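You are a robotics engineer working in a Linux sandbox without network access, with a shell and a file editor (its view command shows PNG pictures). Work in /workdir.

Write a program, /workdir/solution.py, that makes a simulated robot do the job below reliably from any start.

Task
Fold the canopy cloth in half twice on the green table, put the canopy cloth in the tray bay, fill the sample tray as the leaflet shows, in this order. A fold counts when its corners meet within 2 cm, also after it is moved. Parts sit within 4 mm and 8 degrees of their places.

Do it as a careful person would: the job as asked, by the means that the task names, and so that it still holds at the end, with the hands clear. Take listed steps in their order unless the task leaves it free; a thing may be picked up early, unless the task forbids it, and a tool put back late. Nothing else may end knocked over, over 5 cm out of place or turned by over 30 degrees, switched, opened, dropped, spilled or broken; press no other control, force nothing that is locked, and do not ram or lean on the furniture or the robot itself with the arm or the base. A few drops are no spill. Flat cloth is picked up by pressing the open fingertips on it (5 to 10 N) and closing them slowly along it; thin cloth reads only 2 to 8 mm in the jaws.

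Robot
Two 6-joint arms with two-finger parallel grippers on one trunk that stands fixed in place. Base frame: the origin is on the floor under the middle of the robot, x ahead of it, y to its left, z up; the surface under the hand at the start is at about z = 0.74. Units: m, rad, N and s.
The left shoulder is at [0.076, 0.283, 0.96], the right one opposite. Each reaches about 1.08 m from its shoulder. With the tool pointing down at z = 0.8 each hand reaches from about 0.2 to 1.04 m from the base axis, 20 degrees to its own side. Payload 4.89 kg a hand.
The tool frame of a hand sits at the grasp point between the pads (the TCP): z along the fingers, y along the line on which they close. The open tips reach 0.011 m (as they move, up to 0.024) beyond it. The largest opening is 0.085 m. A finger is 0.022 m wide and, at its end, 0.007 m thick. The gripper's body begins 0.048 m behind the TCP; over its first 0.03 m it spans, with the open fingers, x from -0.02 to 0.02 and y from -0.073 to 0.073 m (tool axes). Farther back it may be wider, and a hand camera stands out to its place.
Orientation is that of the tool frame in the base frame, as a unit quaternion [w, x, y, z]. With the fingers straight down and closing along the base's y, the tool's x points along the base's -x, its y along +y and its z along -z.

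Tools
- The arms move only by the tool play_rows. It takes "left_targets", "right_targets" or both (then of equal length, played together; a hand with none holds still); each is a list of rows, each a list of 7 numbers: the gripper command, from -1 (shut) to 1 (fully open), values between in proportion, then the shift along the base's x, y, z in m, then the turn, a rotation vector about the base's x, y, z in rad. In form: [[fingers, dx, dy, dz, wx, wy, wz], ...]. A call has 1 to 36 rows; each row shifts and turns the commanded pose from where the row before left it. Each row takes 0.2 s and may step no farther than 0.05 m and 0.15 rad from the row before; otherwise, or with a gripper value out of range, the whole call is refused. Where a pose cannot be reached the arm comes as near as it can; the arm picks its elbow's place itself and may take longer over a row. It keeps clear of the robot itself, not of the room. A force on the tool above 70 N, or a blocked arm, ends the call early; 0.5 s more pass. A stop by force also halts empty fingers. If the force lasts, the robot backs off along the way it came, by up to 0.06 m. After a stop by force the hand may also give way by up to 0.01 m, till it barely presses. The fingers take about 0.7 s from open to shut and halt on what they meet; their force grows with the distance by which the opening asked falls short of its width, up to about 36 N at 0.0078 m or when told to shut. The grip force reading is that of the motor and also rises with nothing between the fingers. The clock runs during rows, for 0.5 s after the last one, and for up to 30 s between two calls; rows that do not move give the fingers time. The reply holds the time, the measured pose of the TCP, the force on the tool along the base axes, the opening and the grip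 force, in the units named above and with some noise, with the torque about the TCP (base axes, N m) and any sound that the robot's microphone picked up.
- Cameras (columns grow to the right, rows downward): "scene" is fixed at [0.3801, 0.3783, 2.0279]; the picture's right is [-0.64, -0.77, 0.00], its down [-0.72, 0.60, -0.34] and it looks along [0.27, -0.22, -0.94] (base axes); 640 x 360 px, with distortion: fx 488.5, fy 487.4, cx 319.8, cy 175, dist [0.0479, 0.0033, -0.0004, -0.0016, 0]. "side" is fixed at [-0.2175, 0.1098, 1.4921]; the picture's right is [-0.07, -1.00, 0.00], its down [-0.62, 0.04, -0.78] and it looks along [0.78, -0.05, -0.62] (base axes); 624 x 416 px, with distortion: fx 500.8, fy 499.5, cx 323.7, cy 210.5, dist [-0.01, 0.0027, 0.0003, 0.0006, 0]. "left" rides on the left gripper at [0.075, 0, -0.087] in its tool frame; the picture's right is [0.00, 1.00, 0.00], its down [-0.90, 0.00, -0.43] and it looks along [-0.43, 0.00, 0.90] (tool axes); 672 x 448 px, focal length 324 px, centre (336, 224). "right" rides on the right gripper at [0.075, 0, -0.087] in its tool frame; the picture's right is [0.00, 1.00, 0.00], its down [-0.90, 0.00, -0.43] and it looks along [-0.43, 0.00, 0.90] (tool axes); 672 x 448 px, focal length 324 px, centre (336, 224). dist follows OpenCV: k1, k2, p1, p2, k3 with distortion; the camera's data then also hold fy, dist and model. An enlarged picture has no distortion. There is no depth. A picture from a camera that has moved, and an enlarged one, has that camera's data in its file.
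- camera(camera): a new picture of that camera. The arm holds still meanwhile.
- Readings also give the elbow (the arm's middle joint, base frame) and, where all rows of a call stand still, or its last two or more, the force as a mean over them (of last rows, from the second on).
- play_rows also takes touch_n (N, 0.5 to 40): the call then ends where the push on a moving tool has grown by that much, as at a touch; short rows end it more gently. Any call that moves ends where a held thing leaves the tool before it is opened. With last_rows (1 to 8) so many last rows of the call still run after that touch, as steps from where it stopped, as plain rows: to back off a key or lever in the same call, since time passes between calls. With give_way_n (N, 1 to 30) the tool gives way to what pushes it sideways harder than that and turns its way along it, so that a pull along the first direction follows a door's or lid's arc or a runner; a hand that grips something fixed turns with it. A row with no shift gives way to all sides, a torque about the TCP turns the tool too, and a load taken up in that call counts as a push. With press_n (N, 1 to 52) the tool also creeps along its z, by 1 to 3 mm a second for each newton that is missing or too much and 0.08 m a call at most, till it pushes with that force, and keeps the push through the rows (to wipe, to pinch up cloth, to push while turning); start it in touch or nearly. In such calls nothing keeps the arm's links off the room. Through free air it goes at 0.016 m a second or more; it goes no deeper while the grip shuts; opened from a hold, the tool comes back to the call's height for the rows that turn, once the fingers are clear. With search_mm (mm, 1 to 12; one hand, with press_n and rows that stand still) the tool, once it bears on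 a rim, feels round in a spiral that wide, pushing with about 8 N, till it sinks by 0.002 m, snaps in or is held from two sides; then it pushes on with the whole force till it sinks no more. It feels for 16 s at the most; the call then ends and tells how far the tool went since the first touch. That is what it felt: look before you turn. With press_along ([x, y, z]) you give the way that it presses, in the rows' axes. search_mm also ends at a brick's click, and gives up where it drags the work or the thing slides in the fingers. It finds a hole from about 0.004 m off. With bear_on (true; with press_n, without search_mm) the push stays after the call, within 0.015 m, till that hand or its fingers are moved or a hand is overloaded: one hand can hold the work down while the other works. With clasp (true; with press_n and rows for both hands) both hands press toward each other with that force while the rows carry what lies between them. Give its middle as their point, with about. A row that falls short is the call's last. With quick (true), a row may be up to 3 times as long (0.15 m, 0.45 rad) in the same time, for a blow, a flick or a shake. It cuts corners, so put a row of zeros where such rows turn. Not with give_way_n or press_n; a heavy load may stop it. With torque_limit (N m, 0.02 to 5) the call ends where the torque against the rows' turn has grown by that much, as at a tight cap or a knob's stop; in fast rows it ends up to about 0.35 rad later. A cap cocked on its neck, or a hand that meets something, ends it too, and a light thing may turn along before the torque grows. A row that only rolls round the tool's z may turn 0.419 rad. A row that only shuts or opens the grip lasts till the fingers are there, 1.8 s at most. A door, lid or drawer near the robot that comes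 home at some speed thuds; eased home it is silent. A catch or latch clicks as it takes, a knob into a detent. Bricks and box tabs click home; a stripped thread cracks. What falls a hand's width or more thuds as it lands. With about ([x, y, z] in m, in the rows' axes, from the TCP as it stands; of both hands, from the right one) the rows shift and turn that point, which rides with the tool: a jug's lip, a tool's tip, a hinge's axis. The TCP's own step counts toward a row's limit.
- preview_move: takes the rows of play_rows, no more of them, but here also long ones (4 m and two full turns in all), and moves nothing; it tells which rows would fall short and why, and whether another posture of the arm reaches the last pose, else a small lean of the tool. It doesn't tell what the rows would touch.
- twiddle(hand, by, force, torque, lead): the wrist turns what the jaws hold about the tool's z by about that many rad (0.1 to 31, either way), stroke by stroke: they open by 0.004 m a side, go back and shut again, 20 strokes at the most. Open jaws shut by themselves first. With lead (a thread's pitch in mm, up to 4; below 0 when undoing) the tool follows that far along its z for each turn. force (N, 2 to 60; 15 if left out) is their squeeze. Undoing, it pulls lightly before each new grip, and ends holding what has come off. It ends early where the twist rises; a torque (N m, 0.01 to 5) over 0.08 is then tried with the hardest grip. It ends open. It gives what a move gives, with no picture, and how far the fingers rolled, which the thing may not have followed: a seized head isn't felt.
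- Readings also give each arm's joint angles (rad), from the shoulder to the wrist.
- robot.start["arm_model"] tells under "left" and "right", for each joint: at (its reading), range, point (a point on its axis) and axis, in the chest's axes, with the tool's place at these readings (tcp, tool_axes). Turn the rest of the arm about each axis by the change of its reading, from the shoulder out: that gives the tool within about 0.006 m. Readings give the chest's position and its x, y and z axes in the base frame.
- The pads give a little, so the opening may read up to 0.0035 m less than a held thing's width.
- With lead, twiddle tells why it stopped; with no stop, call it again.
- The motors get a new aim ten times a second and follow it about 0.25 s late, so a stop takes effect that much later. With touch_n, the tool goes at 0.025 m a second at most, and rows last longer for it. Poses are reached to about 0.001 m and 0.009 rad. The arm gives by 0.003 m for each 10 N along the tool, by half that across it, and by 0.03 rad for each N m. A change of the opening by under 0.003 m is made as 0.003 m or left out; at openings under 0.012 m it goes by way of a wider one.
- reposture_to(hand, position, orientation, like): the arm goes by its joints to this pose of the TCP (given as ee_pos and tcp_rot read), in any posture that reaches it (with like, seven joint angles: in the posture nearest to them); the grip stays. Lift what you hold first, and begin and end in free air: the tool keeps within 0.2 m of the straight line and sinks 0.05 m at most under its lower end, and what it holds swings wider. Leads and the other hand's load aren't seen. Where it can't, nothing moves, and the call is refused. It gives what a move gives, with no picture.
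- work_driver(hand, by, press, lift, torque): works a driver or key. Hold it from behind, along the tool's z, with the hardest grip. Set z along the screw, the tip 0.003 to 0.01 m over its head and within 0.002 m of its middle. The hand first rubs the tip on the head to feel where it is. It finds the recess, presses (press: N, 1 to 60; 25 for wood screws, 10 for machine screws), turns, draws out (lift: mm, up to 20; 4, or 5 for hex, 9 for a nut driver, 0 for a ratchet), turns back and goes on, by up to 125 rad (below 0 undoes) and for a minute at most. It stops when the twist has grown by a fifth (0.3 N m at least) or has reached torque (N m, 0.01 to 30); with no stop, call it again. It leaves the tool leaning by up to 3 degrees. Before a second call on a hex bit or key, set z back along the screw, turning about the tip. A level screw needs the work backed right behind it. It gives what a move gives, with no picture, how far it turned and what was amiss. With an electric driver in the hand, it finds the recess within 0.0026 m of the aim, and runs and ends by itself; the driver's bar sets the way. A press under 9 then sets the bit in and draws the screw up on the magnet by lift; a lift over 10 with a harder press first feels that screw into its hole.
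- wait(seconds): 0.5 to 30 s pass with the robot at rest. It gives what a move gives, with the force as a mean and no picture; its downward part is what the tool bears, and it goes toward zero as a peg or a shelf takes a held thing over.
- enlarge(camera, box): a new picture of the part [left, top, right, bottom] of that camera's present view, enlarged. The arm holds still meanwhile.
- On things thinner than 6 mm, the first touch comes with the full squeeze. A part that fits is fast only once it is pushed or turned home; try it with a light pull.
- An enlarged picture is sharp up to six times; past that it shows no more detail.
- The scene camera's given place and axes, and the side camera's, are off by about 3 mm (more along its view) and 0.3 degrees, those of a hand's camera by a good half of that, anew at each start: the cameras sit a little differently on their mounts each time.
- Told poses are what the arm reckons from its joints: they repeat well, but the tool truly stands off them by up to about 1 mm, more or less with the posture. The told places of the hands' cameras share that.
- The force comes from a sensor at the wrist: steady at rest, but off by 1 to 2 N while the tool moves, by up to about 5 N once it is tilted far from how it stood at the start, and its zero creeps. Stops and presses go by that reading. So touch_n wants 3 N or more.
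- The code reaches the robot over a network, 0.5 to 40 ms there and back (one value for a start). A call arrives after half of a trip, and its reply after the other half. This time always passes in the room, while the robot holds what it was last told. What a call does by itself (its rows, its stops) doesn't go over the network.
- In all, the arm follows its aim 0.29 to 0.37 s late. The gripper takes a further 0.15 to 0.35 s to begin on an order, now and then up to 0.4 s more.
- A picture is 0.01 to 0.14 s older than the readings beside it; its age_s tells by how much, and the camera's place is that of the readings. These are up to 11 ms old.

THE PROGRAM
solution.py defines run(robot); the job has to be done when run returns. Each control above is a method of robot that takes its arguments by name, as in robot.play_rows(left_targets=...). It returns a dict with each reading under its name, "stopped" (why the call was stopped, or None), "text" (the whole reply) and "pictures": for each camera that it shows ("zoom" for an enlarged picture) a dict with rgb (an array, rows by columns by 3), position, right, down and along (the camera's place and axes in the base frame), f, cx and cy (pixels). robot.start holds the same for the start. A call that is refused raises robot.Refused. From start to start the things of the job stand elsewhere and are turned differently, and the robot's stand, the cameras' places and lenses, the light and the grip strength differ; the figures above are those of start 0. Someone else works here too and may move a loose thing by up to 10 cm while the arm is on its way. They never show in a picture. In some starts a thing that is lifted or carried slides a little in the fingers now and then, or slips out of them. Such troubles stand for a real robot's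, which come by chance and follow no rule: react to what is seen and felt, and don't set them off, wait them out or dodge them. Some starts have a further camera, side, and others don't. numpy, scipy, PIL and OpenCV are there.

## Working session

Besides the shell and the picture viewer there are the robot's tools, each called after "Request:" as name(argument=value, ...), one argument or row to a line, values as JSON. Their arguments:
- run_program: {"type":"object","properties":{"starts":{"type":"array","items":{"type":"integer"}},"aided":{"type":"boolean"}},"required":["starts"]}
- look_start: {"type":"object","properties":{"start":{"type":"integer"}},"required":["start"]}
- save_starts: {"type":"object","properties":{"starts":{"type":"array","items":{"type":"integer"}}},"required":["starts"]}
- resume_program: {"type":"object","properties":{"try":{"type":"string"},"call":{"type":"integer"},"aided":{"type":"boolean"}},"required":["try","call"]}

Start 0 reads:
time: 0.0
left_ee_pos: [0.6598, 0.3563, 1.0085]
left_tcp_rot: [0.0, 0.0, 1.0, 0.0]
left_contact_force: [0.0, 0.0, 0.0]
left_moment: [0.0, 0.0, 0.0]
left_width: 0.0853
left_grip_force: 0.0
left_joint angles: [-0.119, 0.272, 0.0, 1.606, 1.878, 1.571, -0.119]
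left_elbow: [0.1749, 0.4271, 1.369]
right_ee_pos: [0.5365, -0.1624, 1.0012]
right_tcp_rot: [0.0, 0.0, 1.0, 0.0]
right_contact_force: [0.0, 0.0, 0.0]
right_moment: [0.0, 0.0, 0.0]
right_width: 0.0853
right_grip_force: 0.1
right_joint angles: [0.246, 0.136, 0.0, 1.794, 1.93, 1.571, 0.246]
right_elbow: [0.114, -0.3991, 1.3812]
chest position: [0.0001, -0.0002, 0.9601]
chest axes: [[1.0, 0.0, 0.0], [0.0, 1.0, 0.0], [0.0, 0.0, 1.0]]
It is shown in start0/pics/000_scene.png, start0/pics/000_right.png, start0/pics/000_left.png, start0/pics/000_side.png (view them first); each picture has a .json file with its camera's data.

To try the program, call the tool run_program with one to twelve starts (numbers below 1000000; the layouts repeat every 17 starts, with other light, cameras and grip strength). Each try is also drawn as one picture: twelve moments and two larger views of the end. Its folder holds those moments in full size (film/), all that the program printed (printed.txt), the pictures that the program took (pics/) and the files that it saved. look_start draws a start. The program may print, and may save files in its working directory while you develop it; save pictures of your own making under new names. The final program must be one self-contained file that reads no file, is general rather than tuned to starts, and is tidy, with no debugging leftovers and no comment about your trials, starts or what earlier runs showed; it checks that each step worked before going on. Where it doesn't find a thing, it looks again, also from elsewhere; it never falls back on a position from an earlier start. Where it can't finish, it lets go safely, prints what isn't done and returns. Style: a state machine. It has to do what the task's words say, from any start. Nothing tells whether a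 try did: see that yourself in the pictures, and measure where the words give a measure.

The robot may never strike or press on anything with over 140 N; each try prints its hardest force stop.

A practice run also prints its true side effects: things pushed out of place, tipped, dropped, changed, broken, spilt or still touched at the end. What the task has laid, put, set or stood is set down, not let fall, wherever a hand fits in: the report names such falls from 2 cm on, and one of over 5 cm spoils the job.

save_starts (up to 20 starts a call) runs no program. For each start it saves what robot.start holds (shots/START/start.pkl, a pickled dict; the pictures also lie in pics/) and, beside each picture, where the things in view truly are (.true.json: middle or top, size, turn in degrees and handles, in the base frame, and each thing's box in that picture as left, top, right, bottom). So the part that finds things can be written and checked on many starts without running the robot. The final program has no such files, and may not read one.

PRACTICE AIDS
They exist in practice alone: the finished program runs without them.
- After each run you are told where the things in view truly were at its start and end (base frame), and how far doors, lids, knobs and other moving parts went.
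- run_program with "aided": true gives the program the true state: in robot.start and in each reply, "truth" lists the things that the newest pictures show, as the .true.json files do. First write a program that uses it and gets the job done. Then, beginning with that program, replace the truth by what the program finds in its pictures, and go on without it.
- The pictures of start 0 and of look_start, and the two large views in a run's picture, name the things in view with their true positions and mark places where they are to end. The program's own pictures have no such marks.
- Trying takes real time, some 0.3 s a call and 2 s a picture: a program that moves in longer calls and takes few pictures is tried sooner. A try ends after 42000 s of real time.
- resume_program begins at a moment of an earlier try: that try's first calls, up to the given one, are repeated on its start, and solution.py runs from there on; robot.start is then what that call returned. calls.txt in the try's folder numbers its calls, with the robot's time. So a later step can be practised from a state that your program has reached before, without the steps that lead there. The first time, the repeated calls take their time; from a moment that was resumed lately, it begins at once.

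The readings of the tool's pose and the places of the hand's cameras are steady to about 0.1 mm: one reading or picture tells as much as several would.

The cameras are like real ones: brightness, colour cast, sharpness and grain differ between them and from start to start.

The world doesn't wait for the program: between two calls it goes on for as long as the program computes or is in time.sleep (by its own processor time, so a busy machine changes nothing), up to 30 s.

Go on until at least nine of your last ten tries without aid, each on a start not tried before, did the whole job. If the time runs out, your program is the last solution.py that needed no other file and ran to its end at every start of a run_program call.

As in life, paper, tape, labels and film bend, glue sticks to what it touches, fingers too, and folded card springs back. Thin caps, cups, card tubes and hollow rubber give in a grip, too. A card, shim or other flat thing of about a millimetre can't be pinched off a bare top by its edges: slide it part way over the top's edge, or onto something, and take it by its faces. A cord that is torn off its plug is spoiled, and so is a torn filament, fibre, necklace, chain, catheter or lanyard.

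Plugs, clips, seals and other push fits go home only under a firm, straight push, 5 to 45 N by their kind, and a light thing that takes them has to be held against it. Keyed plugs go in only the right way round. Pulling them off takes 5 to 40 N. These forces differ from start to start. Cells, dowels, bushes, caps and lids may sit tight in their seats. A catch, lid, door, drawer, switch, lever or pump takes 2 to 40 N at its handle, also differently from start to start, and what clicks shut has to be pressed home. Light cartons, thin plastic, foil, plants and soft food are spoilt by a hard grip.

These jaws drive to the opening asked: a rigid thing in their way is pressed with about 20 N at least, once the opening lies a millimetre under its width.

```bash
cd /workdir; ls -laR . | head -50; cat start0/pics/*.json; nproc; free -g; python3 -V
```

```text
.:
total 16
drwxr-xr-x  4 agent agent 4096 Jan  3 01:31 .
drwxr-xr-x 22 root  root  4096 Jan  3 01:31 ..
drwxr-xr-x  2 agent agent 4096 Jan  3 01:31 pics
drwxr-xr-x  3 agent agent 4096 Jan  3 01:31 start0

./pics:
total 8
drwxr-xr-x 2 agent agent 4096 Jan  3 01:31 .
drwxr-xr-x 4 agent agent 4096 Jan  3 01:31 ..

./start0:
total 12
drwxr-xr-x 3 agent agent 4096 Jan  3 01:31 .
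drwxr-xr-x 4 agent agent 4096 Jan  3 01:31 ..
drwxr-xr-x 2 agent agent 4096 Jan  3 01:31 pics

./start0/pics:
total 1532
drwxr-xr-x 2 agent agent   4096 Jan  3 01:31 .
drwxr-xr-x 3 agent agent   4096 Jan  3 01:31 ..
-rw-r--r-- 1 agent agent    195 Jan  1  1970 000_left.json
-rw-r--r-- 1 agent agent 361180 Jan  1  1970 000_left.png
-rw-r--r-- 1 agent agent    196 Jan  1  1970 000_right.json
-rw-r--r-- 1 agent agent 451367 Jan  1  1970 000_right.png
-rw-r--r-- 1 agent agent    274 Jan  1  1970 000_scene.json
-rw-r--r-- 1 agent agent 354116 Jan  1  1970 000_scene.png
-rw-r--r-- 1 agent agent    276 Jan  1  1970 000_side.json
-rw-r--r-- 1 agent agent 366933 Jan  1  1970 000_side.png
{"position": [0.5839, 0.3552, 1.0957], "right": [0.0003, 1.0, 0.0021], "down": [0.9026, -0.0012, 0.4305], "along": [0.4305, 0.0018, -0.9026], "f": 324.3, "cx": 336.0, "cy": 224.0, "age_s": 0.037}{"position": [0.4616, -0.163, 1.0879], "right": [-0.0003, 1.0, 0.0027], "down": [0.9022, -0.0009, 0.4313], "along": [0.4313, 0.0026, -0.9022], "f": 324.3, "cx": 336.0, "cy": 224.0, "age_s": 0.043}{"position": [0.3801, 0.3783, 2.0279], "right": [-0.6405, -0.768, 0.0], "down": [-0.7208, 0.6011, -0.345], "along": [0.265, -0.221, -0.9386], "f": 488.5, "cx": 319.8, "cy": 175.0, "fy": 487.4, "dist": [0.0479, 0.0033, -0.0004, -0.0016, 0], "model": "radial", "age_s": 0.108}{"position": [-0.2175, 0.1098, 1.4921], "right": [-0.0683, -0.9977, 0.0], "down": [-0.6216, 0.0425, -0.7822], "along": [0.7803, -0.0534, -0.6231], "f": 500.8, "cx": 323.7, "cy": 210.5, "fy": 499.5, "dist": [-0.01, 0.0027, 0.0003, 0.0006, 0], "model": "radial", "age_s": 0.117}2
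               total        used        free      shared  buff/cache   available
Mem:               3           0           3           0           0           3
Swap:              0           0           0
Python 3.13.15
```

View /workdir/start0/pics/000_scene.png

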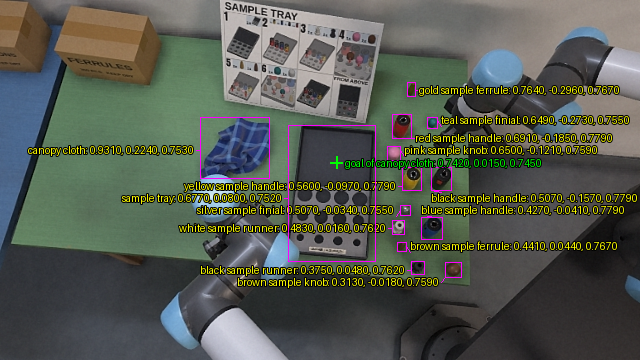

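View /workdir/start0/pics/000_side.png

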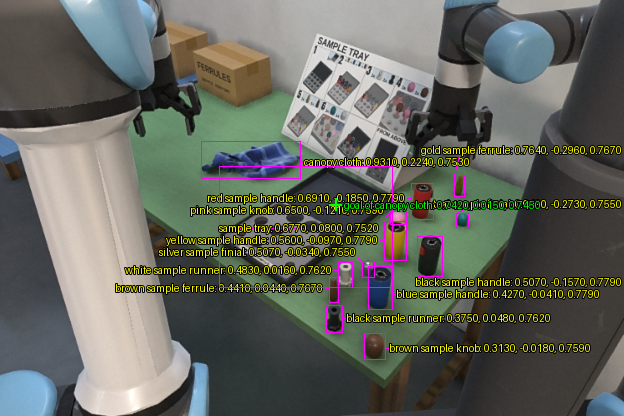

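View /workdir/start0/pics/000_left.png

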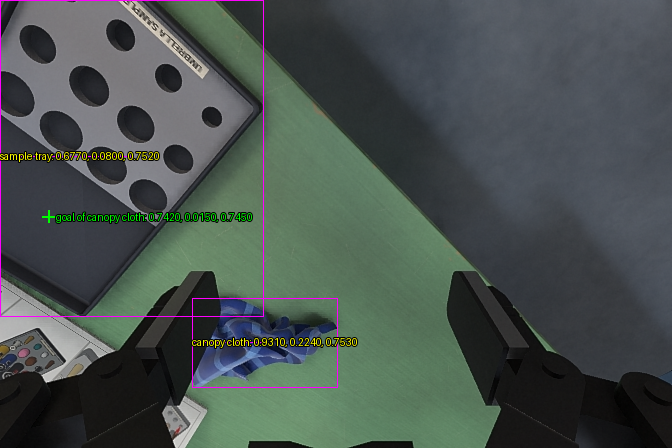

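View /workdir/start0/pics/000_right.png

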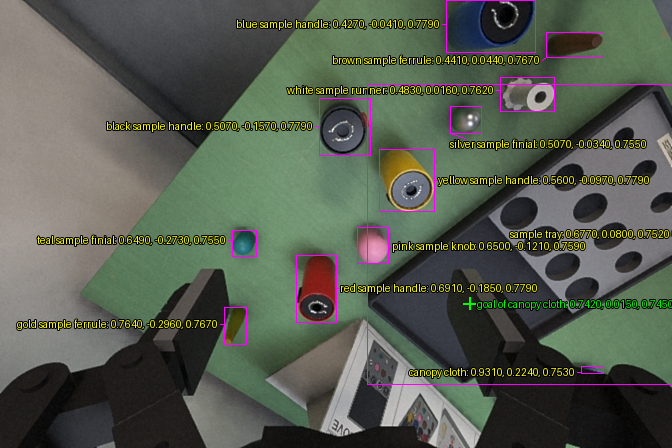

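Request:
save_starts(
  starts=[0,1,2,3,4,5,6,7,8,9,10,11,12,13,14,15,16],
)

```text
shots/0: start.pkl, pics/000_scene.true.json, pics/000_right.true.json, pics/000_left.true.json, pics/000_side.true.json
shots/1: start.pkl, pics/000_scene.true.json, pics/000_right.true.json, pics/000_left.true.json, pics/000_side.true.json
shots/2: start.pkl, pics/000_scene.true.json, pics/000_right.true.json, pics/000_left.true.json, pics/000_side.true.json
shots/3: start.pkl, pics/000_scene.true.json, pics/000_right.true.json, pics/000_left.true.json, pics/000_side.true.json
shots/4: start.pkl, pics/000_scene.true.json, pics/000_right.true.json, pics/000_left.true.json, pics/000_side.true.json
shots/5: start.pkl, pics/000_scene.true.json, pics/000_right.true.json, pics/000_left.true.json, pics/000_side.true.json
shots/6: start.pkl, pics/000_scene.true.json, pics/000_right.true.json, pics/000_left.true.json, pics/000_side.true.json
shots/7: start.pkl, pics/000_scene.true.json, pics/000_right.true.json, pics/000_left.true.json, pics/000_side.true.json
shots/8: start.pkl, pics/000_scene.true.json, pics/000_right.true.json, pics/000_left.true.json, pics/000_side.true.json
shots/9: start.pkl, pics/000_scene.true.json, pics/000_right.true.json, pics/000_left.true.json, pics/000_side.true.json
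shots/10: start.pkl, pics/000_scene.true.json, pics/000_right.true.json, pics/000_left.true.json, pics/000_side.true.json
shots/11: start.pkl, pics/000_scene.true.json, pics/000_right.true.json, pics/000_left.true.json, pics/000_side.true.json
shots/12: start.pkl, pics/000_scene.true.json, pics/000_right.true.json, pics/000_left.true.json, pics/000_side.true.json
shots/13: start.pkl, pics/000_scene.true.json, pics/000_right.true.json, pics/000_left.true.json, pics/000_side.true.json
shots/14: start.pkl, pics/000_scene.true.json, pics/000_right.true.json, pics/000_left.true.json, pics/000_side.true.json
shots/15: start.pkl, pics/000_scene.true.json, pics/000_right.true.json, pics/000_left.true.json, pics/000_side.true.json
shots/16: start.pkl, pics/000_scene.true.json, pics/000_right.true.json, pics/000_left.true.json, pics/000_side.true.json
```

```bash
cd /workdir; ls shots/0 shots/0/pics; cat shots/0/pics/000_scene.true.json; python3 -c "
import pickle
d=pickle.load(open('shots/0/start.pkl','rb'))
for k,v in d.items():
    if k=='pictures':
        for c,p in v.items(): print(c,{a:(b.shape if hasattr(b,'shape') else b) for a,b in p.items()})
    else: print(k,repr(v))
"; pip list 2>/dev/null
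```

```text
shots/0:
pics
start.pkl

shots/0/pics:
000_left.json
000_left.png
000_left.true.json
000_right.json
000_right.png
000_right.true.json
000_scene.json
000_scene.png
000_scene.true.json
000_side.json
000_side.png
000_side.true.json
{"time_s": 0.0, "things": [{"name": "canopy cloth", "centre": [0.931, 0.224, 0.753], "corners": [[0.948, 0.092, 0.751], [1.016, 0.157, 0.757], [0.91, 0.359, 0.752], [0.863, 0.217, 0.744]], "top_z": 0.785, "own_corners": [[0.91, 0.359, 0.752], [0.917, 0.258, 0.741], [0.978, 0.168, 0.741], [1.018, 0.222, 0.75]], "lies_open": 0.32, "box": [200, 117, 269, 178]}, {"name": "green table", "top": [0.919, 0.156, 0.74], "size": [1.18, 0.66], "yaw": -135.0}, {"name": "tray bay", "top": [0.742, 0.015, 0.745], "size": [0.2, 0.174], "yaw": -135.0}, {"name": "red sample handle", "centre": [0.691, -0.185, 0.779], "size": [0.042, 0.04, 0.078], "yaw": -102.0, "tilt": 0, "foot_top_z": [0.74, 0.818], "box": [392, 114, 411, 138]}, {"name": "black sample handle", "centre": [0.507, -0.157, 0.779], "size": [0.042, 0.04, 0.078], "yaw": 111.0, "tilt": 0, "foot_top_z": [0.74, 0.818], "box": [431, 167, 451, 190]}, {"name": "blue sample handle", "centre": [0.427, -0.041, 0.779], "size": [0.042, 0.04, 0.078], "yaw": 53.0, "tilt": 0, "foot_top_z": [0.74, 0.818], "box": [421, 217, 442, 239]}, {"name": "yellow sample handle", "centre": [0.56, -0.097, 0.779], "size": [0.042, 0.04, 0.078], "yaw": -43.0, "tilt": 0, "foot_top_z": [0.74, 0.818], "box": [402, 167, 421, 190]}, {"name": "black sample runner", "centre": [0.375, 0.048, 0.762], "size": [0.03, 0.03, 0.045], "yaw": 74.0, "tilt": 0, "foot_top_z": [0.74, 0.785], "box": [411, 261, 424, 274]}, {"name": "white sample runner", "centre": [0.483, 0.016, 0.762], "size": [0.03, 0.03, 0.045], "yaw": 166.0, "tilt": 0, "foot_top_z":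 [0.74, 0.785], "box": [392, 220, 404, 234]}, {"name": "brown sample knob", "centre": [0.313, -0.018, 0.759], "size": [0.036, 0.036, 0.038], "yaw": 105.0, "tilt": 0, "foot_top_z": [0.74, 0.778], "box": [445, 262, 461, 277]}, {"name": "pink sample knob", "centre": [0.65, -0.121, 0.759], "size": [0.036, 0.036, 0.038], "yaw": -32.0, "tilt": 0, "foot_top_z": [0.74, 0.778], "box": [387, 146, 400, 160]}, {"name": "brown sample ferrule", "centre": [0.441, 0.044, 0.767], "size": [0.019, 0.019, 0.055], "yaw": 25.0, "tilt": 0, "foot_top_z": [0.74, 0.795], "box": [397, 242, 406, 251]}, {"name": "gold sample ferrule", "centre": [0.764, -0.296, 0.767], "size": [0.019, 0.019, 0.055], "yaw": -16.0, "tilt": 0, "foot_top_z": [0.74, 0.795], "box": [407, 82, 415, 96]}, {"name": "silver sample finial", "centre": [0.507, -0.034, 0.755], "size": [0.024, 0.024, 0.03], "yaw": 59.0, "tilt": 0, "foot_top_z": [0.74, 0.77], "box": [400, 205, 410, 215]}, {"name": "teal sample finial", "centre": [0.649, -0.273, 0.755], "size": [0.024, 0.024, 0.03], "yaw": 65.0, "tilt": 0, "foot_top_z": [0.74, 0.77], "box": [427, 117, 437, 128]}, {"name": "sample tray", "centre": [0.677, 0.08, 0.752], "size": [0.212, 0.37, 0.024], "yaw": -135.0, "tilt": 0, "foot_top_z": [0.74, 0.764], "box": [288, 125, 375, 261]}]}stopped None
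text 'time: 0.0\nleft_ee_pos: [0.6598, 0.3563, 1.0085]\nleft_tcp_rot: [0.0, 0.0, 1.0, 0.0]\nleft_contact_force: [0.0, 0.0, 0.0]\nleft_moment: [0.0, 0.0, 0.0]\nleft_width: 0.0853\nleft_grip_force: 0.0\nleft_joint angles: [-0.119, 0.272, 0.0, 1.606, 1.878, 1.571, -0.119]\nleft_elbow: [0.1749, 0.4271, 1.369]\nright_ee_pos: [0.5365, -0.1624, 1.0012]\nright_tcp_rot: [0.0, 0.0, 1.0, 0.0]\nright_contact_force: [0.0, 0.0, 0.0]\nright_moment: [0.0, 0.0, 0.0]\nright_width: 0.0853\nright_grip_force: 0.1\nright_joint angles: [0.246, 0.136, 0.0, 1.794, 1.93, 1.571, 0.246]\nright_elbow: [0.114, -0.3991, 1.3812]\nchest position: [0.0001, -0.0002, 0.9601]\nchest axes: [[1.0, 0.0, 0.0], [0.0, 1.0, 0.0], [0.0, 0.0, 1.0]]'
time 0.0
left_ee_pos [0.6598, 0.3563, 1.0085]
left_tcp_rot [0.0, 0.0, 1.0, 0.0]
left_contact_force [0.0, 0.0, 0.0]
left_moment [0.0, 0.0, 0.0]
left_width 0.0853
left_grip_force 0.0
left_joint angles [-0.119, 0.272, 0.0, 1.606, 1.878, 1.571, -0.119]
left_elbow [0.1749, 0.4271, 1.369]
right_ee_pos [0.5365, -0.1624, 1.0012]
right_tcp_rot [0.0, 0.0, 1.0, 0.0]
right_contact_force [0.0, 0.0, 0.0]
right_moment [0.0, 0.0, 0.0]
right_width 0.0853
right_grip_force 0.1
right_joint angles [0.246, 0.136, 0.0, 1.794, 1.93, 1.571, 0.246]
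right_elbow [0.114, -0.3991, 1.3812]
chest position [0.0001, -0.0002, 0.9601]
chest axes [[1.0, 0.0, 0.0], [0.0, 1.0, 0.0], [0.0, 0.0, 1.0]]
scene {'position': (3,), 'right': (3,), 'down': (3,), 'along': (3,), 'f': 488.5, 'cx': 319.8, 'cy': 175.0, 'fy': 487.4, 'dist': (5,), 'model': 'radial', 'age_s': 0.108, 'rgb': (360, 640, 3)}
right {'position': (3,), 'right': (3,), 'down': (3,), 'along': (3,), 'f': 324.3, 'cx': 336.0, 'cy': 224.0, 'age_s': 0.043, 'rgb': (448, 672, 3)}
left {'position': (3,), 'right': (3,), 'down': (3,), 'along': (3,), 'f': 324.3, 'cx': 336.0, 'cy': 224.0, 'age_s': 0.037, 'rgb': (448, 672, 3)}
side {'position': (3,), 'right': (3,), 'down': (3,), 'along': (3,), 'f': 500.8, 'cx': 323.7, 'cy': 210.5, 'fy': 499.5, 'dist': (5,), 'model': 'radial', 'age_s': 0.117, 'rgb': (416, 624, 3)}
arm_model {'left': {'at': [-0.11816, 0.27297, 0.0, 1.60553, 1.8785, 1.57062, -0.11851], 'range': [[-2.96706, 2.96706], [-1.65806, 1.95477], [0.0, 0.0], [0.03491, 2.86234], [-1.15192, 4.76475], [-2.96706, 2.96706], [-3.05433, 3.05433]], 'point': [[0.06, 0.42, 0.0], [0.0763, 0.283, 0.0], [0.0763, 0.283, 0.0], [0.1746, 0.4266, 0.4093], [0.5456, 0.4706, 0.2905], [0.5606, 0.3445, 0.2905], [0.6599, 0.3563, 0.1905]], 'axis': [[0.0, 0.0, -1.0], [-0.1179, 0.993, 0.0], [0.0, 0.0, 0.0], [-0.1179, 0.993, 0.0], [0.1179, -0.993, 0.0], [0.993, 0.1179, 0.0], [0.0, 0.0002, 1.0]], 'slides': [False, False, False, False, False, False, False], 'tcp': [0.6599, 0.3562, 0.0485], 'tool_axes': [[-1.0, 0.0004, 0.0], [0.0004, 1.0, -0.0002], [0.0, -0.0002, -1.0]]}, 'right': {'at': [0.24557, 0.13631, 0.0, 1.79385, 1.93103, 1.57062, 0.24539], 'range': [[-2.96706, 2.96706], [-1.65806, 1.95477], [0.0, 0.0], [0.03491, 2.86234], [-1.15192, 4.76475], [-2.96706, 2.96706], [-3.05433, 3.05433]], 'point': [[0.06, -0.42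, 0.0], [0.0265, -0.2861, 0.0], [0.0265, -0.2861, 0.0], [0.1143, -0.3992, 0.4211], [0.4703, -0.31, 0.2831], [0.4394, -0.1868, 0.2831], [0.5365, -0.1624, 0.1832]], 'axis': [[0.0, 0.0, 1.0], [-0.2431, 0.97, 0.0], [0.0, 0.0, 0.0], [-0.2431, 0.97, 0.0], [0.2431, -0.97, 0.0], [-0.97, -0.2431, -0.0007], [0.0006, 0.0004, -1.0]], 'slides': [False, False, False, False, False, False, False], 'tcp': [0.5366, -0.1624, 0.0412], 'tool_axes': [[-1.0, -0.0002, -0.0006], [-0.0002, 1.0, 0.0004], [0.0006, 0.0004, -1.0]]}}
```

```bash
cd /workdir; mkdir -p tmp; cat > mont.py <<'E'
import sys,cv2,numpy as np
def mont(ims,cols,out,scale=1):
    ims=[cv2.imread(i) if isinstance(i,str) else i for i in ims]
    if scale!=1: ims=[cv2.resize(i,None,fx=scale,fy=scale,interpolation=cv2.INTER_AREA if scale<1 else cv2.INTER_CUBIC) for i in ims]
    h=max(i.shape[0] for i in ims);w=max(i.shape[1] for i in ims)
    rows=(len(ims)+cols-1)//cols
    M=np.zeros((rows*h,cols*w,3),np.uint8)
    for k,i in enumerate(ims):
        M[k//cols*h:k//cols*h+i.shape[0],k%cols*w:k%cols*w+i.shape[1]]=i
    cv2.imwrite(out,M)
if __name__=='__main__':
    mont(sys.argv[4:],int(sys.argv[1]),sys.argv[3],float(sys.argv[2]))
E
python3 mont.py 3 1 tmp/a.png shots/{0..8}/pics/000_scene.png; python3 mont.py 3 1 tmp/b.png shots/{9..16}/pics/000_scene.png
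```

```text
(no output)
```

View /workdir/tmp/a.png

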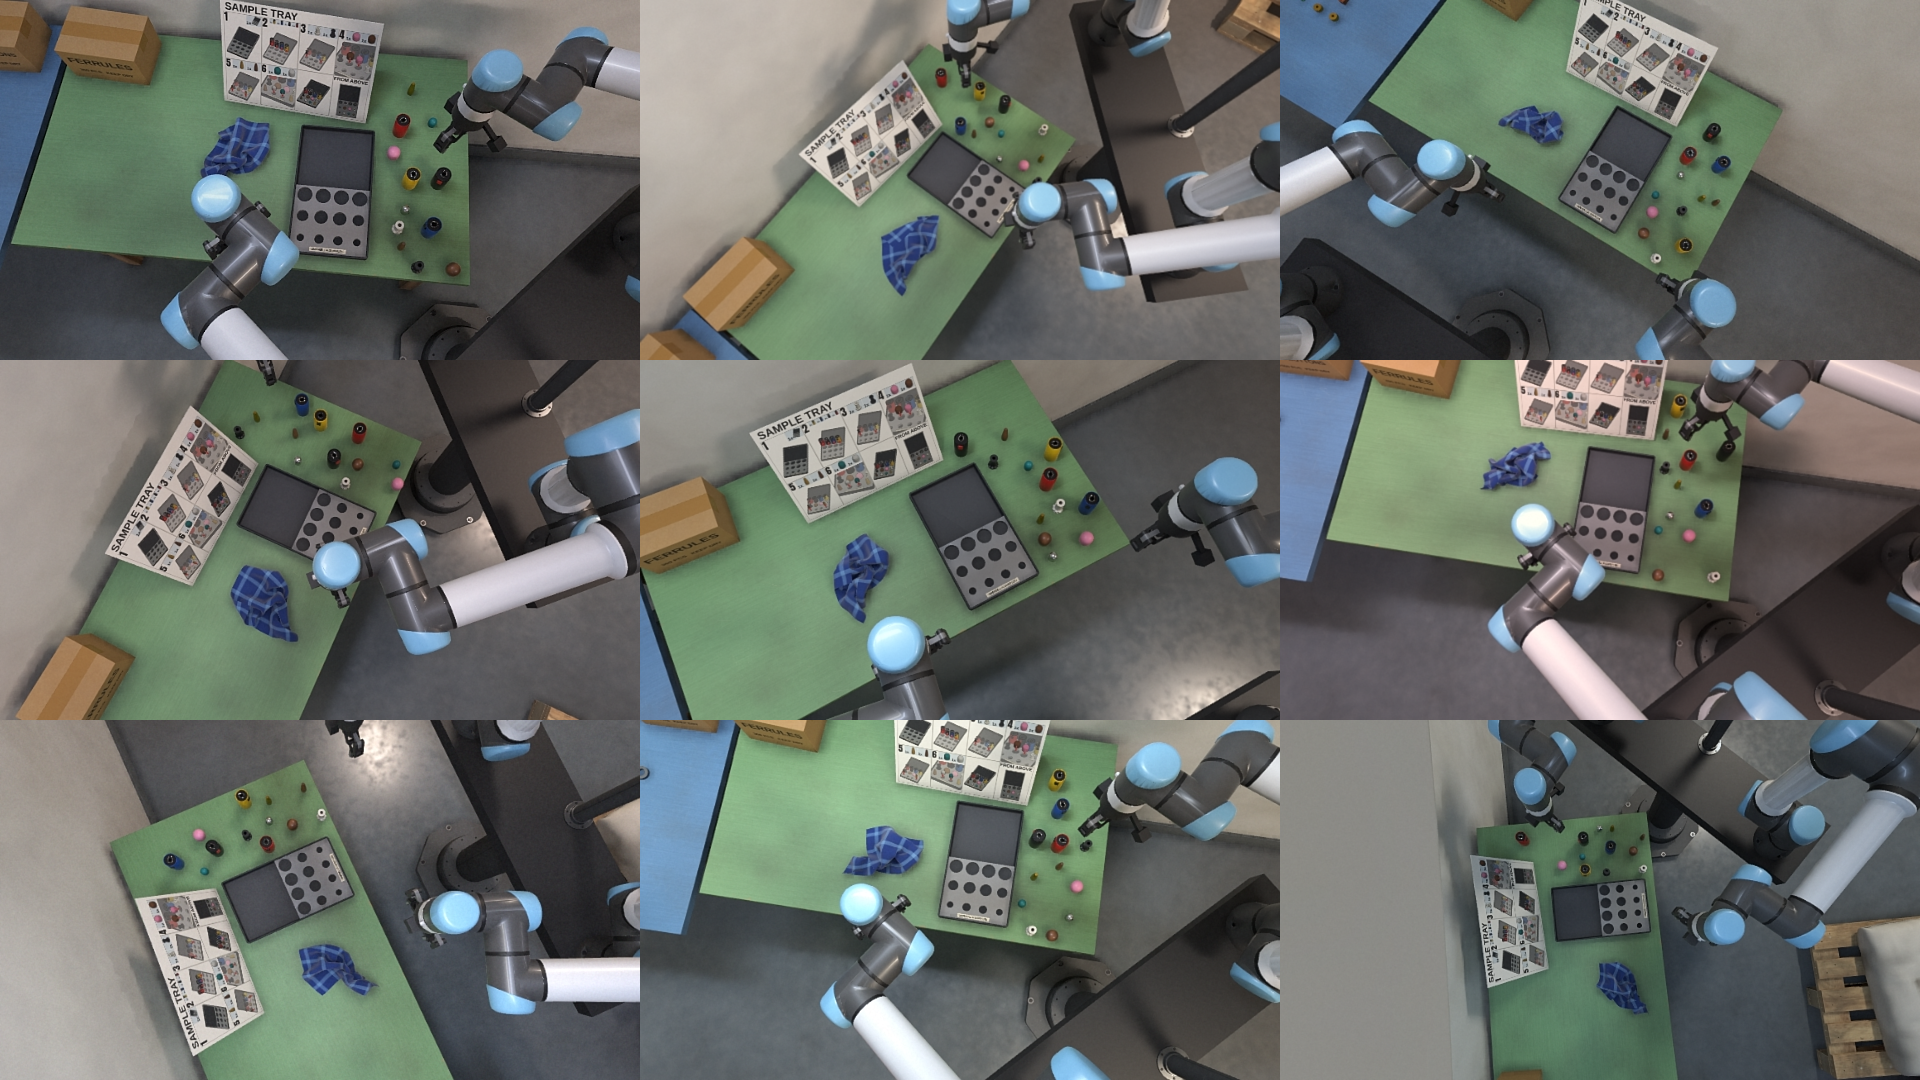

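View /workdir/tmp/b.png

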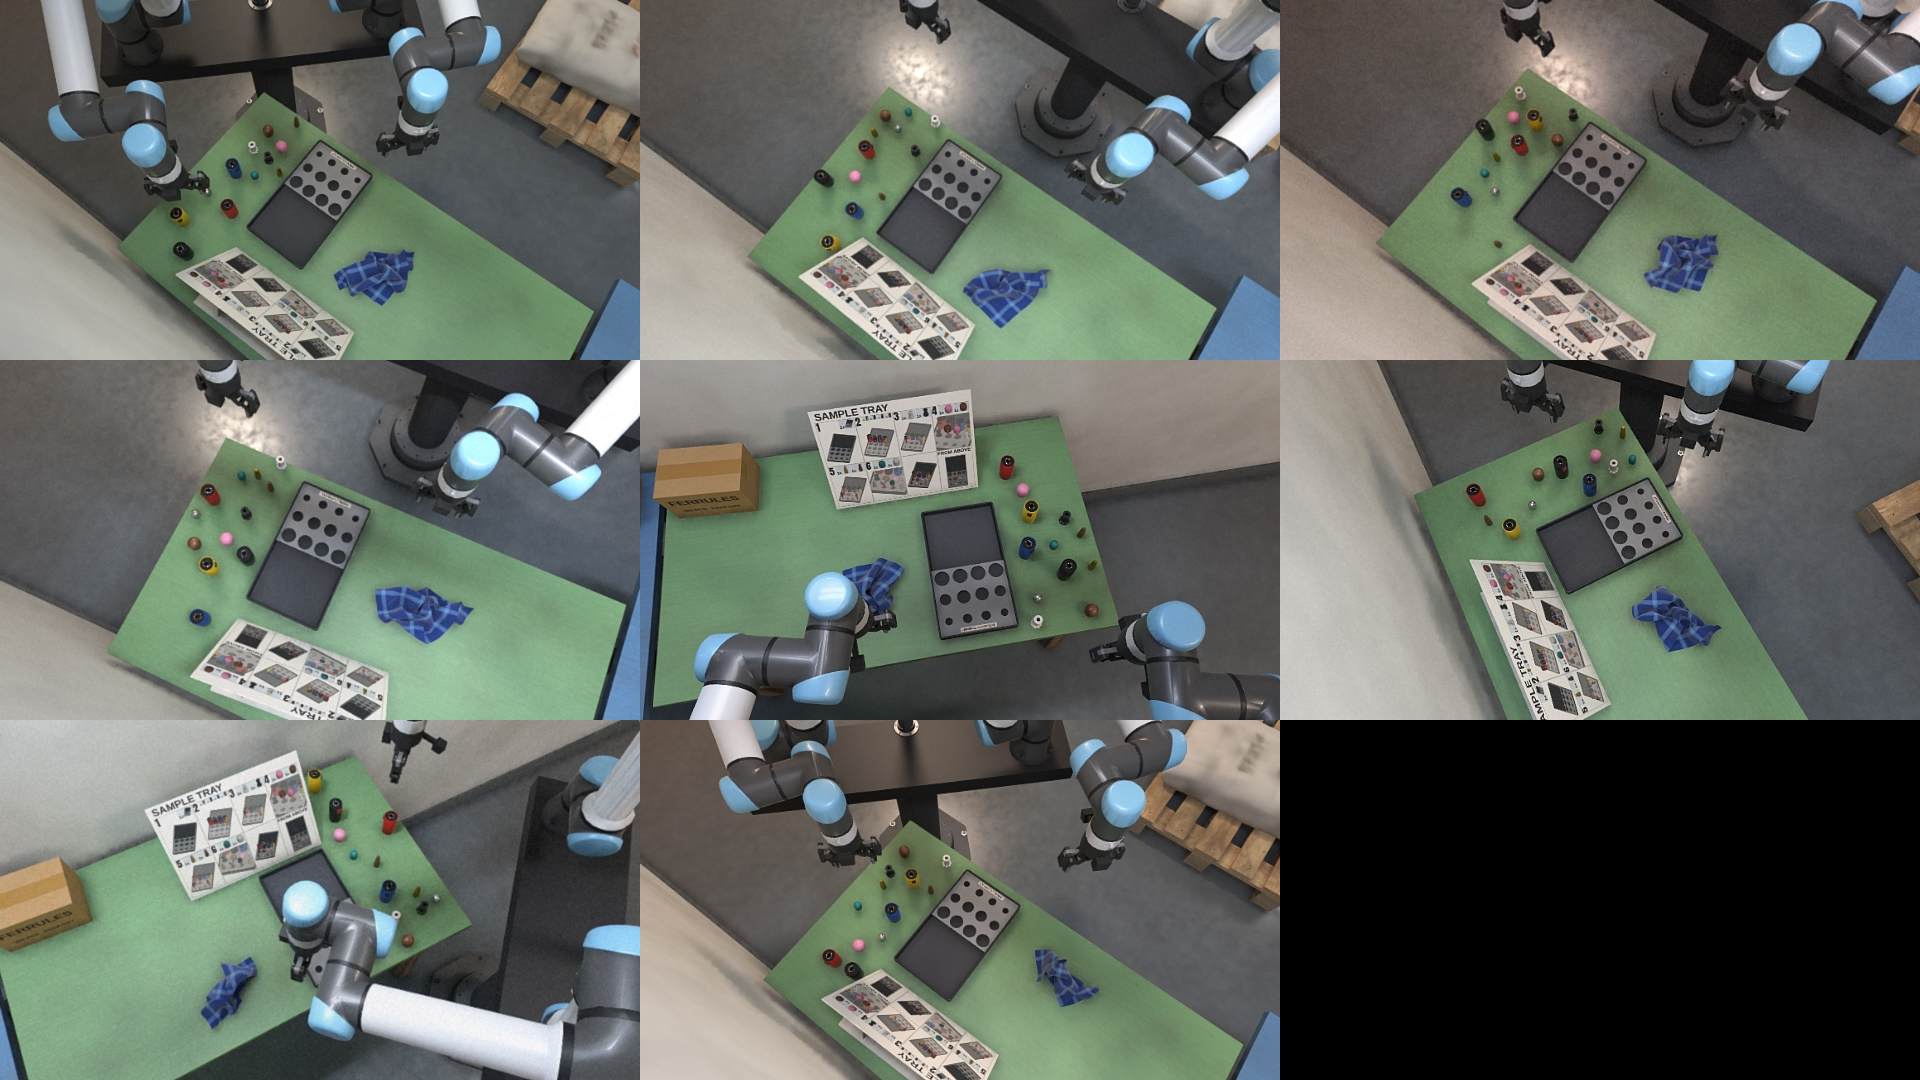

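```bash
cd /workdir; sed -i "s/T\['sample tray'\]\['centre'\]/T['tray bay']['top']/g; s/T\['sample tray'\]\['yaw'\]/T['tray bay']['yaw']/" tab.py; python3 tab.py; python3 - <<'E'
import pkgutil
print([m.name for m in pkgutil.iter_modules() if 'site-packages' in str(m.module_finder)])
E
fc-list | head
```

```text
0 table [0.919, 0.156, 0.74] [1.18, 0.66] -135.0 tray [0.742, 0.015, 0.745] [ 0.225 -0.025] -135.0 cloth [0.931, 0.224, 0.753] [-0.057 -0.04 ] 0.32 base [ 0.76 -0.54] ['scene', 'right', 'left', 'side'] 16
    L [0.6598, 0.3563, 1.0085] R [0.5365, -0.1624, 1.0012] scene [0.38  0.378 2.028] 488.5 (360, 640, 3) (448, 672, 3) 324.3
    parts [ 0.386 -0.308] [0.552 0.21 ] 0.050477717856495796 {None, 0}
1 table [0.919, 0.156, 0.74] [1.18, 0.66] -135.0 tray [0.742, 0.015, 0.745] [ 0.225 -0.025] -135.0 cloth [0.894, 0.279, 0.75] [-0.069 -0.105] 0.37 base [ 0.76 -0.54] ['scene', 'right', 'left', 'side'] 16
    L [0.5636, 0.281, 1.0165] R [0.6494, -0.187, 1.0411] scene [0.744 0.417 2.052] 383.4 (360, 640, 3) (448, 672, 3) 324.3
    parts [ 0.366 -0.315] [0.549 0.192] 0.05385164807134511 {None, 0}
    diff set()
2 table [0.94, 0.11, 0.74] [1.18, 0.66] -90.0 tray [0.914, -0.115, 0.745] [ 0.225 -0.026] -90.0 cloth [0.812, 0.187, 0.758] [-0.077 -0.128] 0.22 base [ 0.11 -0.94] ['scene', 'right', 'left', 'side'] 16
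    L [0.5452, 0.1294, 0.9877] R [0.578, -0.4328, 1.0014] scene [ 0.528 -0.237  2.015] 404.4 (360, 640, 3) (448, 672, 3) 324.3
    parts [ 0.377 -0.302] [0.55 0.13] 0.04535416188179431 {None, 0}
    diff set()
3 table [0.919, 0.156, 0.74] [1.18, 0.66] -135.0 tray [0.742, 0.015, 0.745] [ 0.225 -0.025] -135.0 cloth [0.868, 0.273, 0.752] [-0.047 -0.119] 0.36 base [ 0.76 -0.54] ['scene', 'right', 'left', 'side'] 16
    L [0.6799, 0.2829, 1.0675] R [0.6507, -0.2743, 1.0259] scene [0.727 0.332 2.076] 446.4 (360, 640, 3) (448, 672, 3) 324.3
    parts [ 0.373 -0.322] [0.539 0.187] 0.0629682459657247 {None, 0}
    diff set()
4 table [0.94, 0.16, 0.74] [1.18, 0.66] -90.0 tray [0.914, -0.065, 0.745] [ 0.225 -0.026] -90.0 cloth [0.858, 0.254, 0.755] [-0.094 -0.082] 0.27 base [ 0.16 -0.94] ['scene', 'right', 'left', 'side'] 15
    L [0.5686, 0.2023, 1.0752] R [0.5565, -0.348, 1.0592] scene [0.472 0.155 2.037] 488.5 (360, 640, 3) (448, 672, 3) 324.3
    parts [ 0.316 -0.277] [0.541 0.123] 0.05315072906367316 {None, 0}
    diff {'sample tray'}
5 table [0.919, 0.226, 0.74] [1.18, 0.66] -135.0 tray [0.742, 0.086, 0.745] [ 0.224 -0.026] -135.0 cloth [0.959, 0.318, 0.757] [-0.093 -0.037] 0.25 base [ 0.81 -0.49] ['scene', 'right', 'left', 'side'] 16
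    L [0.6324, 0.3797, 0.9927] R [0.6711, -0.12, 0.9847] scene [0.414 0.388 2.043] 440.2 (360, 640, 3) (448, 672, 3) 324.3
    parts [ 0.351 -0.298] [0.545 0.228] 0.056753854494650806 {None, 0}
    diff set()
6 table [0.94, 0.06, 0.74] [1.18, 0.66] -90.0 tray [0.914, -0.165, 0.745] [ 0.225 -0.026] -90.0 cloth [0.784, 0.128, 0.756] [-0.068 -0.156] 0.3 base [ 0.06 -0.94] ['scene', 'right', 'left', 'side'] 15
    L [0.5557, 0.0732, 1.0553] R [0.5203, -0.4293, 1.0342] scene [0.799 0.014 2.099] 426.3 (360, 640, 3) (448, 672, 3) 324.3
    parts [ 0.376 -0.313] [0.541 0.169] 0.06407807737440319 {None, 0}
    diff {'sample tray'}
7 table [0.919, 0.156, 0.74] [1.18, 0.66] -135.0 tray [0.742, 0.015, 0.745] [ 0.225 -0.025] -135.0 cloth [0.867, 0.306, 0.755] [-0.069 -0.143] 0.32 base [ 0.76 -0.54] ['scene', 'right', 'left', 'side'] 16
    L [0.6615, 0.3982, 0.9903] R [0.5414, -0.1439, 1.0855] scene [0.465 0.32  2.065] 441.2 (360, 640, 3) (448, 672, 3) 324.3
    parts [ 0.364 -0.304] [0.532 0.17 ] 0.06236986451805076 {None, 0}
    diff set()
8 table [0.919, 0.156, 0.74] [1.18, 0.66] -135.0 tray [0.742, 0.015, 0.745] [ 0.225 -0.025] -135.0 cloth [0.855, 0.336, 0.754] [-0.082 -0.173] 0.29 base [ 0.76 -0.54] ['scene', 'right', 'left', 'side'] 16
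    L [0.5575, 0.3209, 1.0719] R [0.57, -0.2376, 0.9994] scene [0.725 0.105 2.104] 348.0 (360, 640, 3) (448, 672, 3) 324.3
    parts [ 0.368 -0.31 ] [0.547 0.153] 0.050000000000000024 {None, 0}
    diff {'sample tray', 'leaflet'}
9 table [0.919, 0.156, 0.74] [1.18, 0.66] -135.0 tray [0.742, 0.015, 0.745] [ 0.225 -0.025] -135.0 cloth [0.917, 0.247, 0.755] [-0.063 -0.066] 0.29 base [ 0.76 -0.54] ['scene', 'right', 'left', 'side'] 16
    L [0.6725, 0.3224, 1.0388] R [0.6867, -0.2434, 0.9865] scene [1.125 0.047 2.066] 450.1 (360, 640, 3) (448, 672, 3) 324.3
    parts [ 0.363 -0.305] [0.499 0.231] 0.05700877125495689 {None, 0}
    diff set()
10 table [0.94, 0.11, 0.74] [1.18, 0.66] -90.0 tray [0.914, -0.115, 0.745] [ 0.225 -0.026] -90.0 cloth [0.903, 0.192, 0.753] [-0.082 -0.037] 0.32 base [ 0.11 -0.94] ['scene', 'right', 'left', 'side'] 15
    L [0.6086, 0.1944, 1.0234] R [0.4981, -0.3848, 1.0343] scene [0.993 0.074 2.103] 447.7 (360, 640, 3) (448, 672, 3) 324.3
    parts [ 0.384 -0.325] [0.555 0.164] 0.0578705451849212 {None, 0}
    diff {'sample tray'}
11 table [0.94, 0.16, 0.74] [1.18, 0.66] -90.0 tray [0.914, -0.065, 0.745] [ 0.225 -0.026] -90.0 cloth [0.814, 0.281, 0.756] [-0.121 -0.126] 0.29 base [ 0.16 -0.94] ['scene', 'right', 'left', 'side'] 16
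    L [0.526, 0.1942, 1.0861] R [0.636, -0.3503, 1.0117] scene [1.073 0.187 2.081] 477.4 (360, 640, 3) (448, 672, 3) 324.3
    parts [ 0.318 -0.289] [0.555 0.144] 0.05700877125495684 {None, 0}
    diff set()
12 table [0.94, 0.06, 0.74] [1.18, 0.66] -90.0 tray [0.914, -0.165, 0.745] [ 0.225 -0.026] -90.0 cloth [0.837, 0.172, 0.753] [-0.112 -0.103] 0.31 base [ 0.06 -0.94] ['scene', 'right', 'left', 'side'] 16
    L [0.641, 0.0856, 0.9889] R [0.6244, -0.4501, 1.0247] scene [ 1.085 -0.014  2.07 ] 488.5 (360, 640, 3) (448, 672, 3) 324.3
    parts [ 0.375 -0.326] [0.565 0.161] 0.04701063709417259 {None, 0}
    diff set()
13 table [0.94, 0.11, 0.74] [1.18, 0.66] -90.0 tray [0.914, -0.115, 0.745] [ 0.225 -0.026] -90.0 cloth [0.786, 0.164, 0.755] [-0.054 -0.154] 0.3 base [ 0.11 -0.94] ['scene', 'right', 'left', 'side'] 16
    L [0.6329, 0.1427, 1.0193] R [0.4998, -0.3737, 1.0154] scene [ 0.401 -0.022  2.036] 488.5 (360, 640, 3) (448, 672, 3) 324.3
    parts [ 0.379 -0.3  ] [0.564 0.161] 0.06381222453417533 {None, 0}
    diff set()
14 table [0.919, 0.156, 0.74] [1.18, 0.66] -135.0 tray [0.742, 0.015, 0.745] [ 0.225 -0.025] -135.0 cloth [0.855, 0.323, 0.757] [-0.073 -0.163] 0.27 base [ 0.76 -0.54] ['scene', 'right', 'left', 'side'] 16
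    L [0.5187, 0.2127, 1.0575] R [0.5384, -0.1567, 1.0497] scene [1.125 0.204 2.063] 485.3 (360, 640, 3) (448, 672, 3) 324.3
    parts [ 0.354 -0.303] [0.549 0.176] 0.06435060217278467 {None, 0}
    diff set()
15 table [0.919, 0.156, 0.74] [1.18, 0.66] -135.0 tray [0.742, 0.015, 0.745] [ 0.225 -0.025] -135.0 cloth [0.837, 0.354, 0.76] [-0.082 -0.198] 0.17 base [ 0.76 -0.54] ['scene', 'right', 'left', 'side'] 16
    L [0.642, 0.2779, 1.0133] R [0.5723, -0.2618, 1.039] scene [0.525 0.577 2.033] 488.5 (360, 640, 3) (448, 672, 3) 324.3
    parts [ 0.4   -0.301] [0.547 0.279] 0.04939635614091384 {None, 0}
    diff set()
16 table [0.919, 0.156, 0.74] [1.18, 0.66] -135.0 tray [0.742, 0.015, 0.745] [ 0.225 -0.025] -135.0 cloth [0.856, 0.357, 0.768] [-0.098 -0.187] 0.18 base [ 0.76 -0.54] ['scene', 'right', 'left', 'side'] 16
    L [0.6437, 0.3963, 1.0727] R [0.5353, -0.1677, 1.0357] scene [1.066 0.025 2.075] 447.5 (360, 640, 3) (448, 672, 3) 324.3
    parts [ 0.378 -0.283] [0.532 0.176] 0.05147815070493505 {None, 0}
    diff set()
['OpenGL', 'PIL', 'absl', 'etils', 'fsspec', 'glfw', 'importlib_resources', 'mujoco', 'numpy', 'scipy', 'typing_extensions', 'zipp']bash: fc-list: command not found
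```

```bash
cd /workdir; cat shots/8/pics/000_scene.true.json | python3 -c "
import json,sys
for t in json.load(sys.stdin)['things']:
    if 'sample' not in t['name']: print(t)"
cat > solution.py <<'E'
import numpy as np
def project(p,P):
    d=np.array(P)-p['position']
    z=d@p['along']
    return np.array([p['cx']+p['f']*(d@p['right'])/z,p['cy']+p.get('fy',p['f'])*(d@p['down'])/z])
def run(robot):
    T={t['name']:t for t in robot.start['truth']} if isinstance(robot.start['truth'],list) else robot.start['truth']
    print(robot.start['truth'])
    print([m for m in dir(robot) if not m.startswith('_')])
    tb=T['green table'];a=np.radians(tb['yaw']);R=np.array([[np.cos(a),-np.sin(a),0],[np.sin(a),np.cos(a),0],[0,0,1]])
    W=lambda *p:np.array(tb['top'])+R@np.array(p)
    for cam in ('side','scene'):
        if cam not in robot.start['pictures']: continue
        p=robot.start['pictures'][cam]
        c=project(p,W(0.1,0.2,0.13))
        r=robot.enlarge(camera=cam,box=[int(c[0]-105),max(0,int(c[1]-75)),int(c[0]+105),int(c[1]+75)])
        print(r['text'],{k:(v.shape if k=='rgb' else v) for k,v in r['pictures']['zoom'].items()})
E
```

```text
{'name': 'canopy cloth', 'centre': [0.855, 0.336, 0.754], 'corners': [[0.791, 0.254, 0.752], [0.91, 0.248, 0.756], [0.899, 0.438, 0.743], [0.868, 0.47, 0.755]], 'top_z': 0.792, 'own_corners': [[0.868, 0.47, 0.755], [0.853, 0.372, 0.741], [0.878, 0.284, 0.741], [0.919, 0.327, 0.755]], 'lies_open': 0.29, 'box': [316, 242, 369, 295]}
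{'name': 'green table', 'top': [0.919, 0.156, 0.74], 'size': [1.18, 0.66], 'yaw': -135.0}
{'name': 'tray bay', 'top': [0.742, 0.015, 0.745], 'size': [0.2, 0.174], 'yaw': -135.0}
{'name': 'leaflet', 'centre': [0.91, -0.154, 0.873], 'size': [0.42, 0.193, 0.265], 'yaw': -132.0, 'tilt': 0, 'foot_top_z': [0.74, 1.005], 'box': [189, 135, 268, 268]}
```

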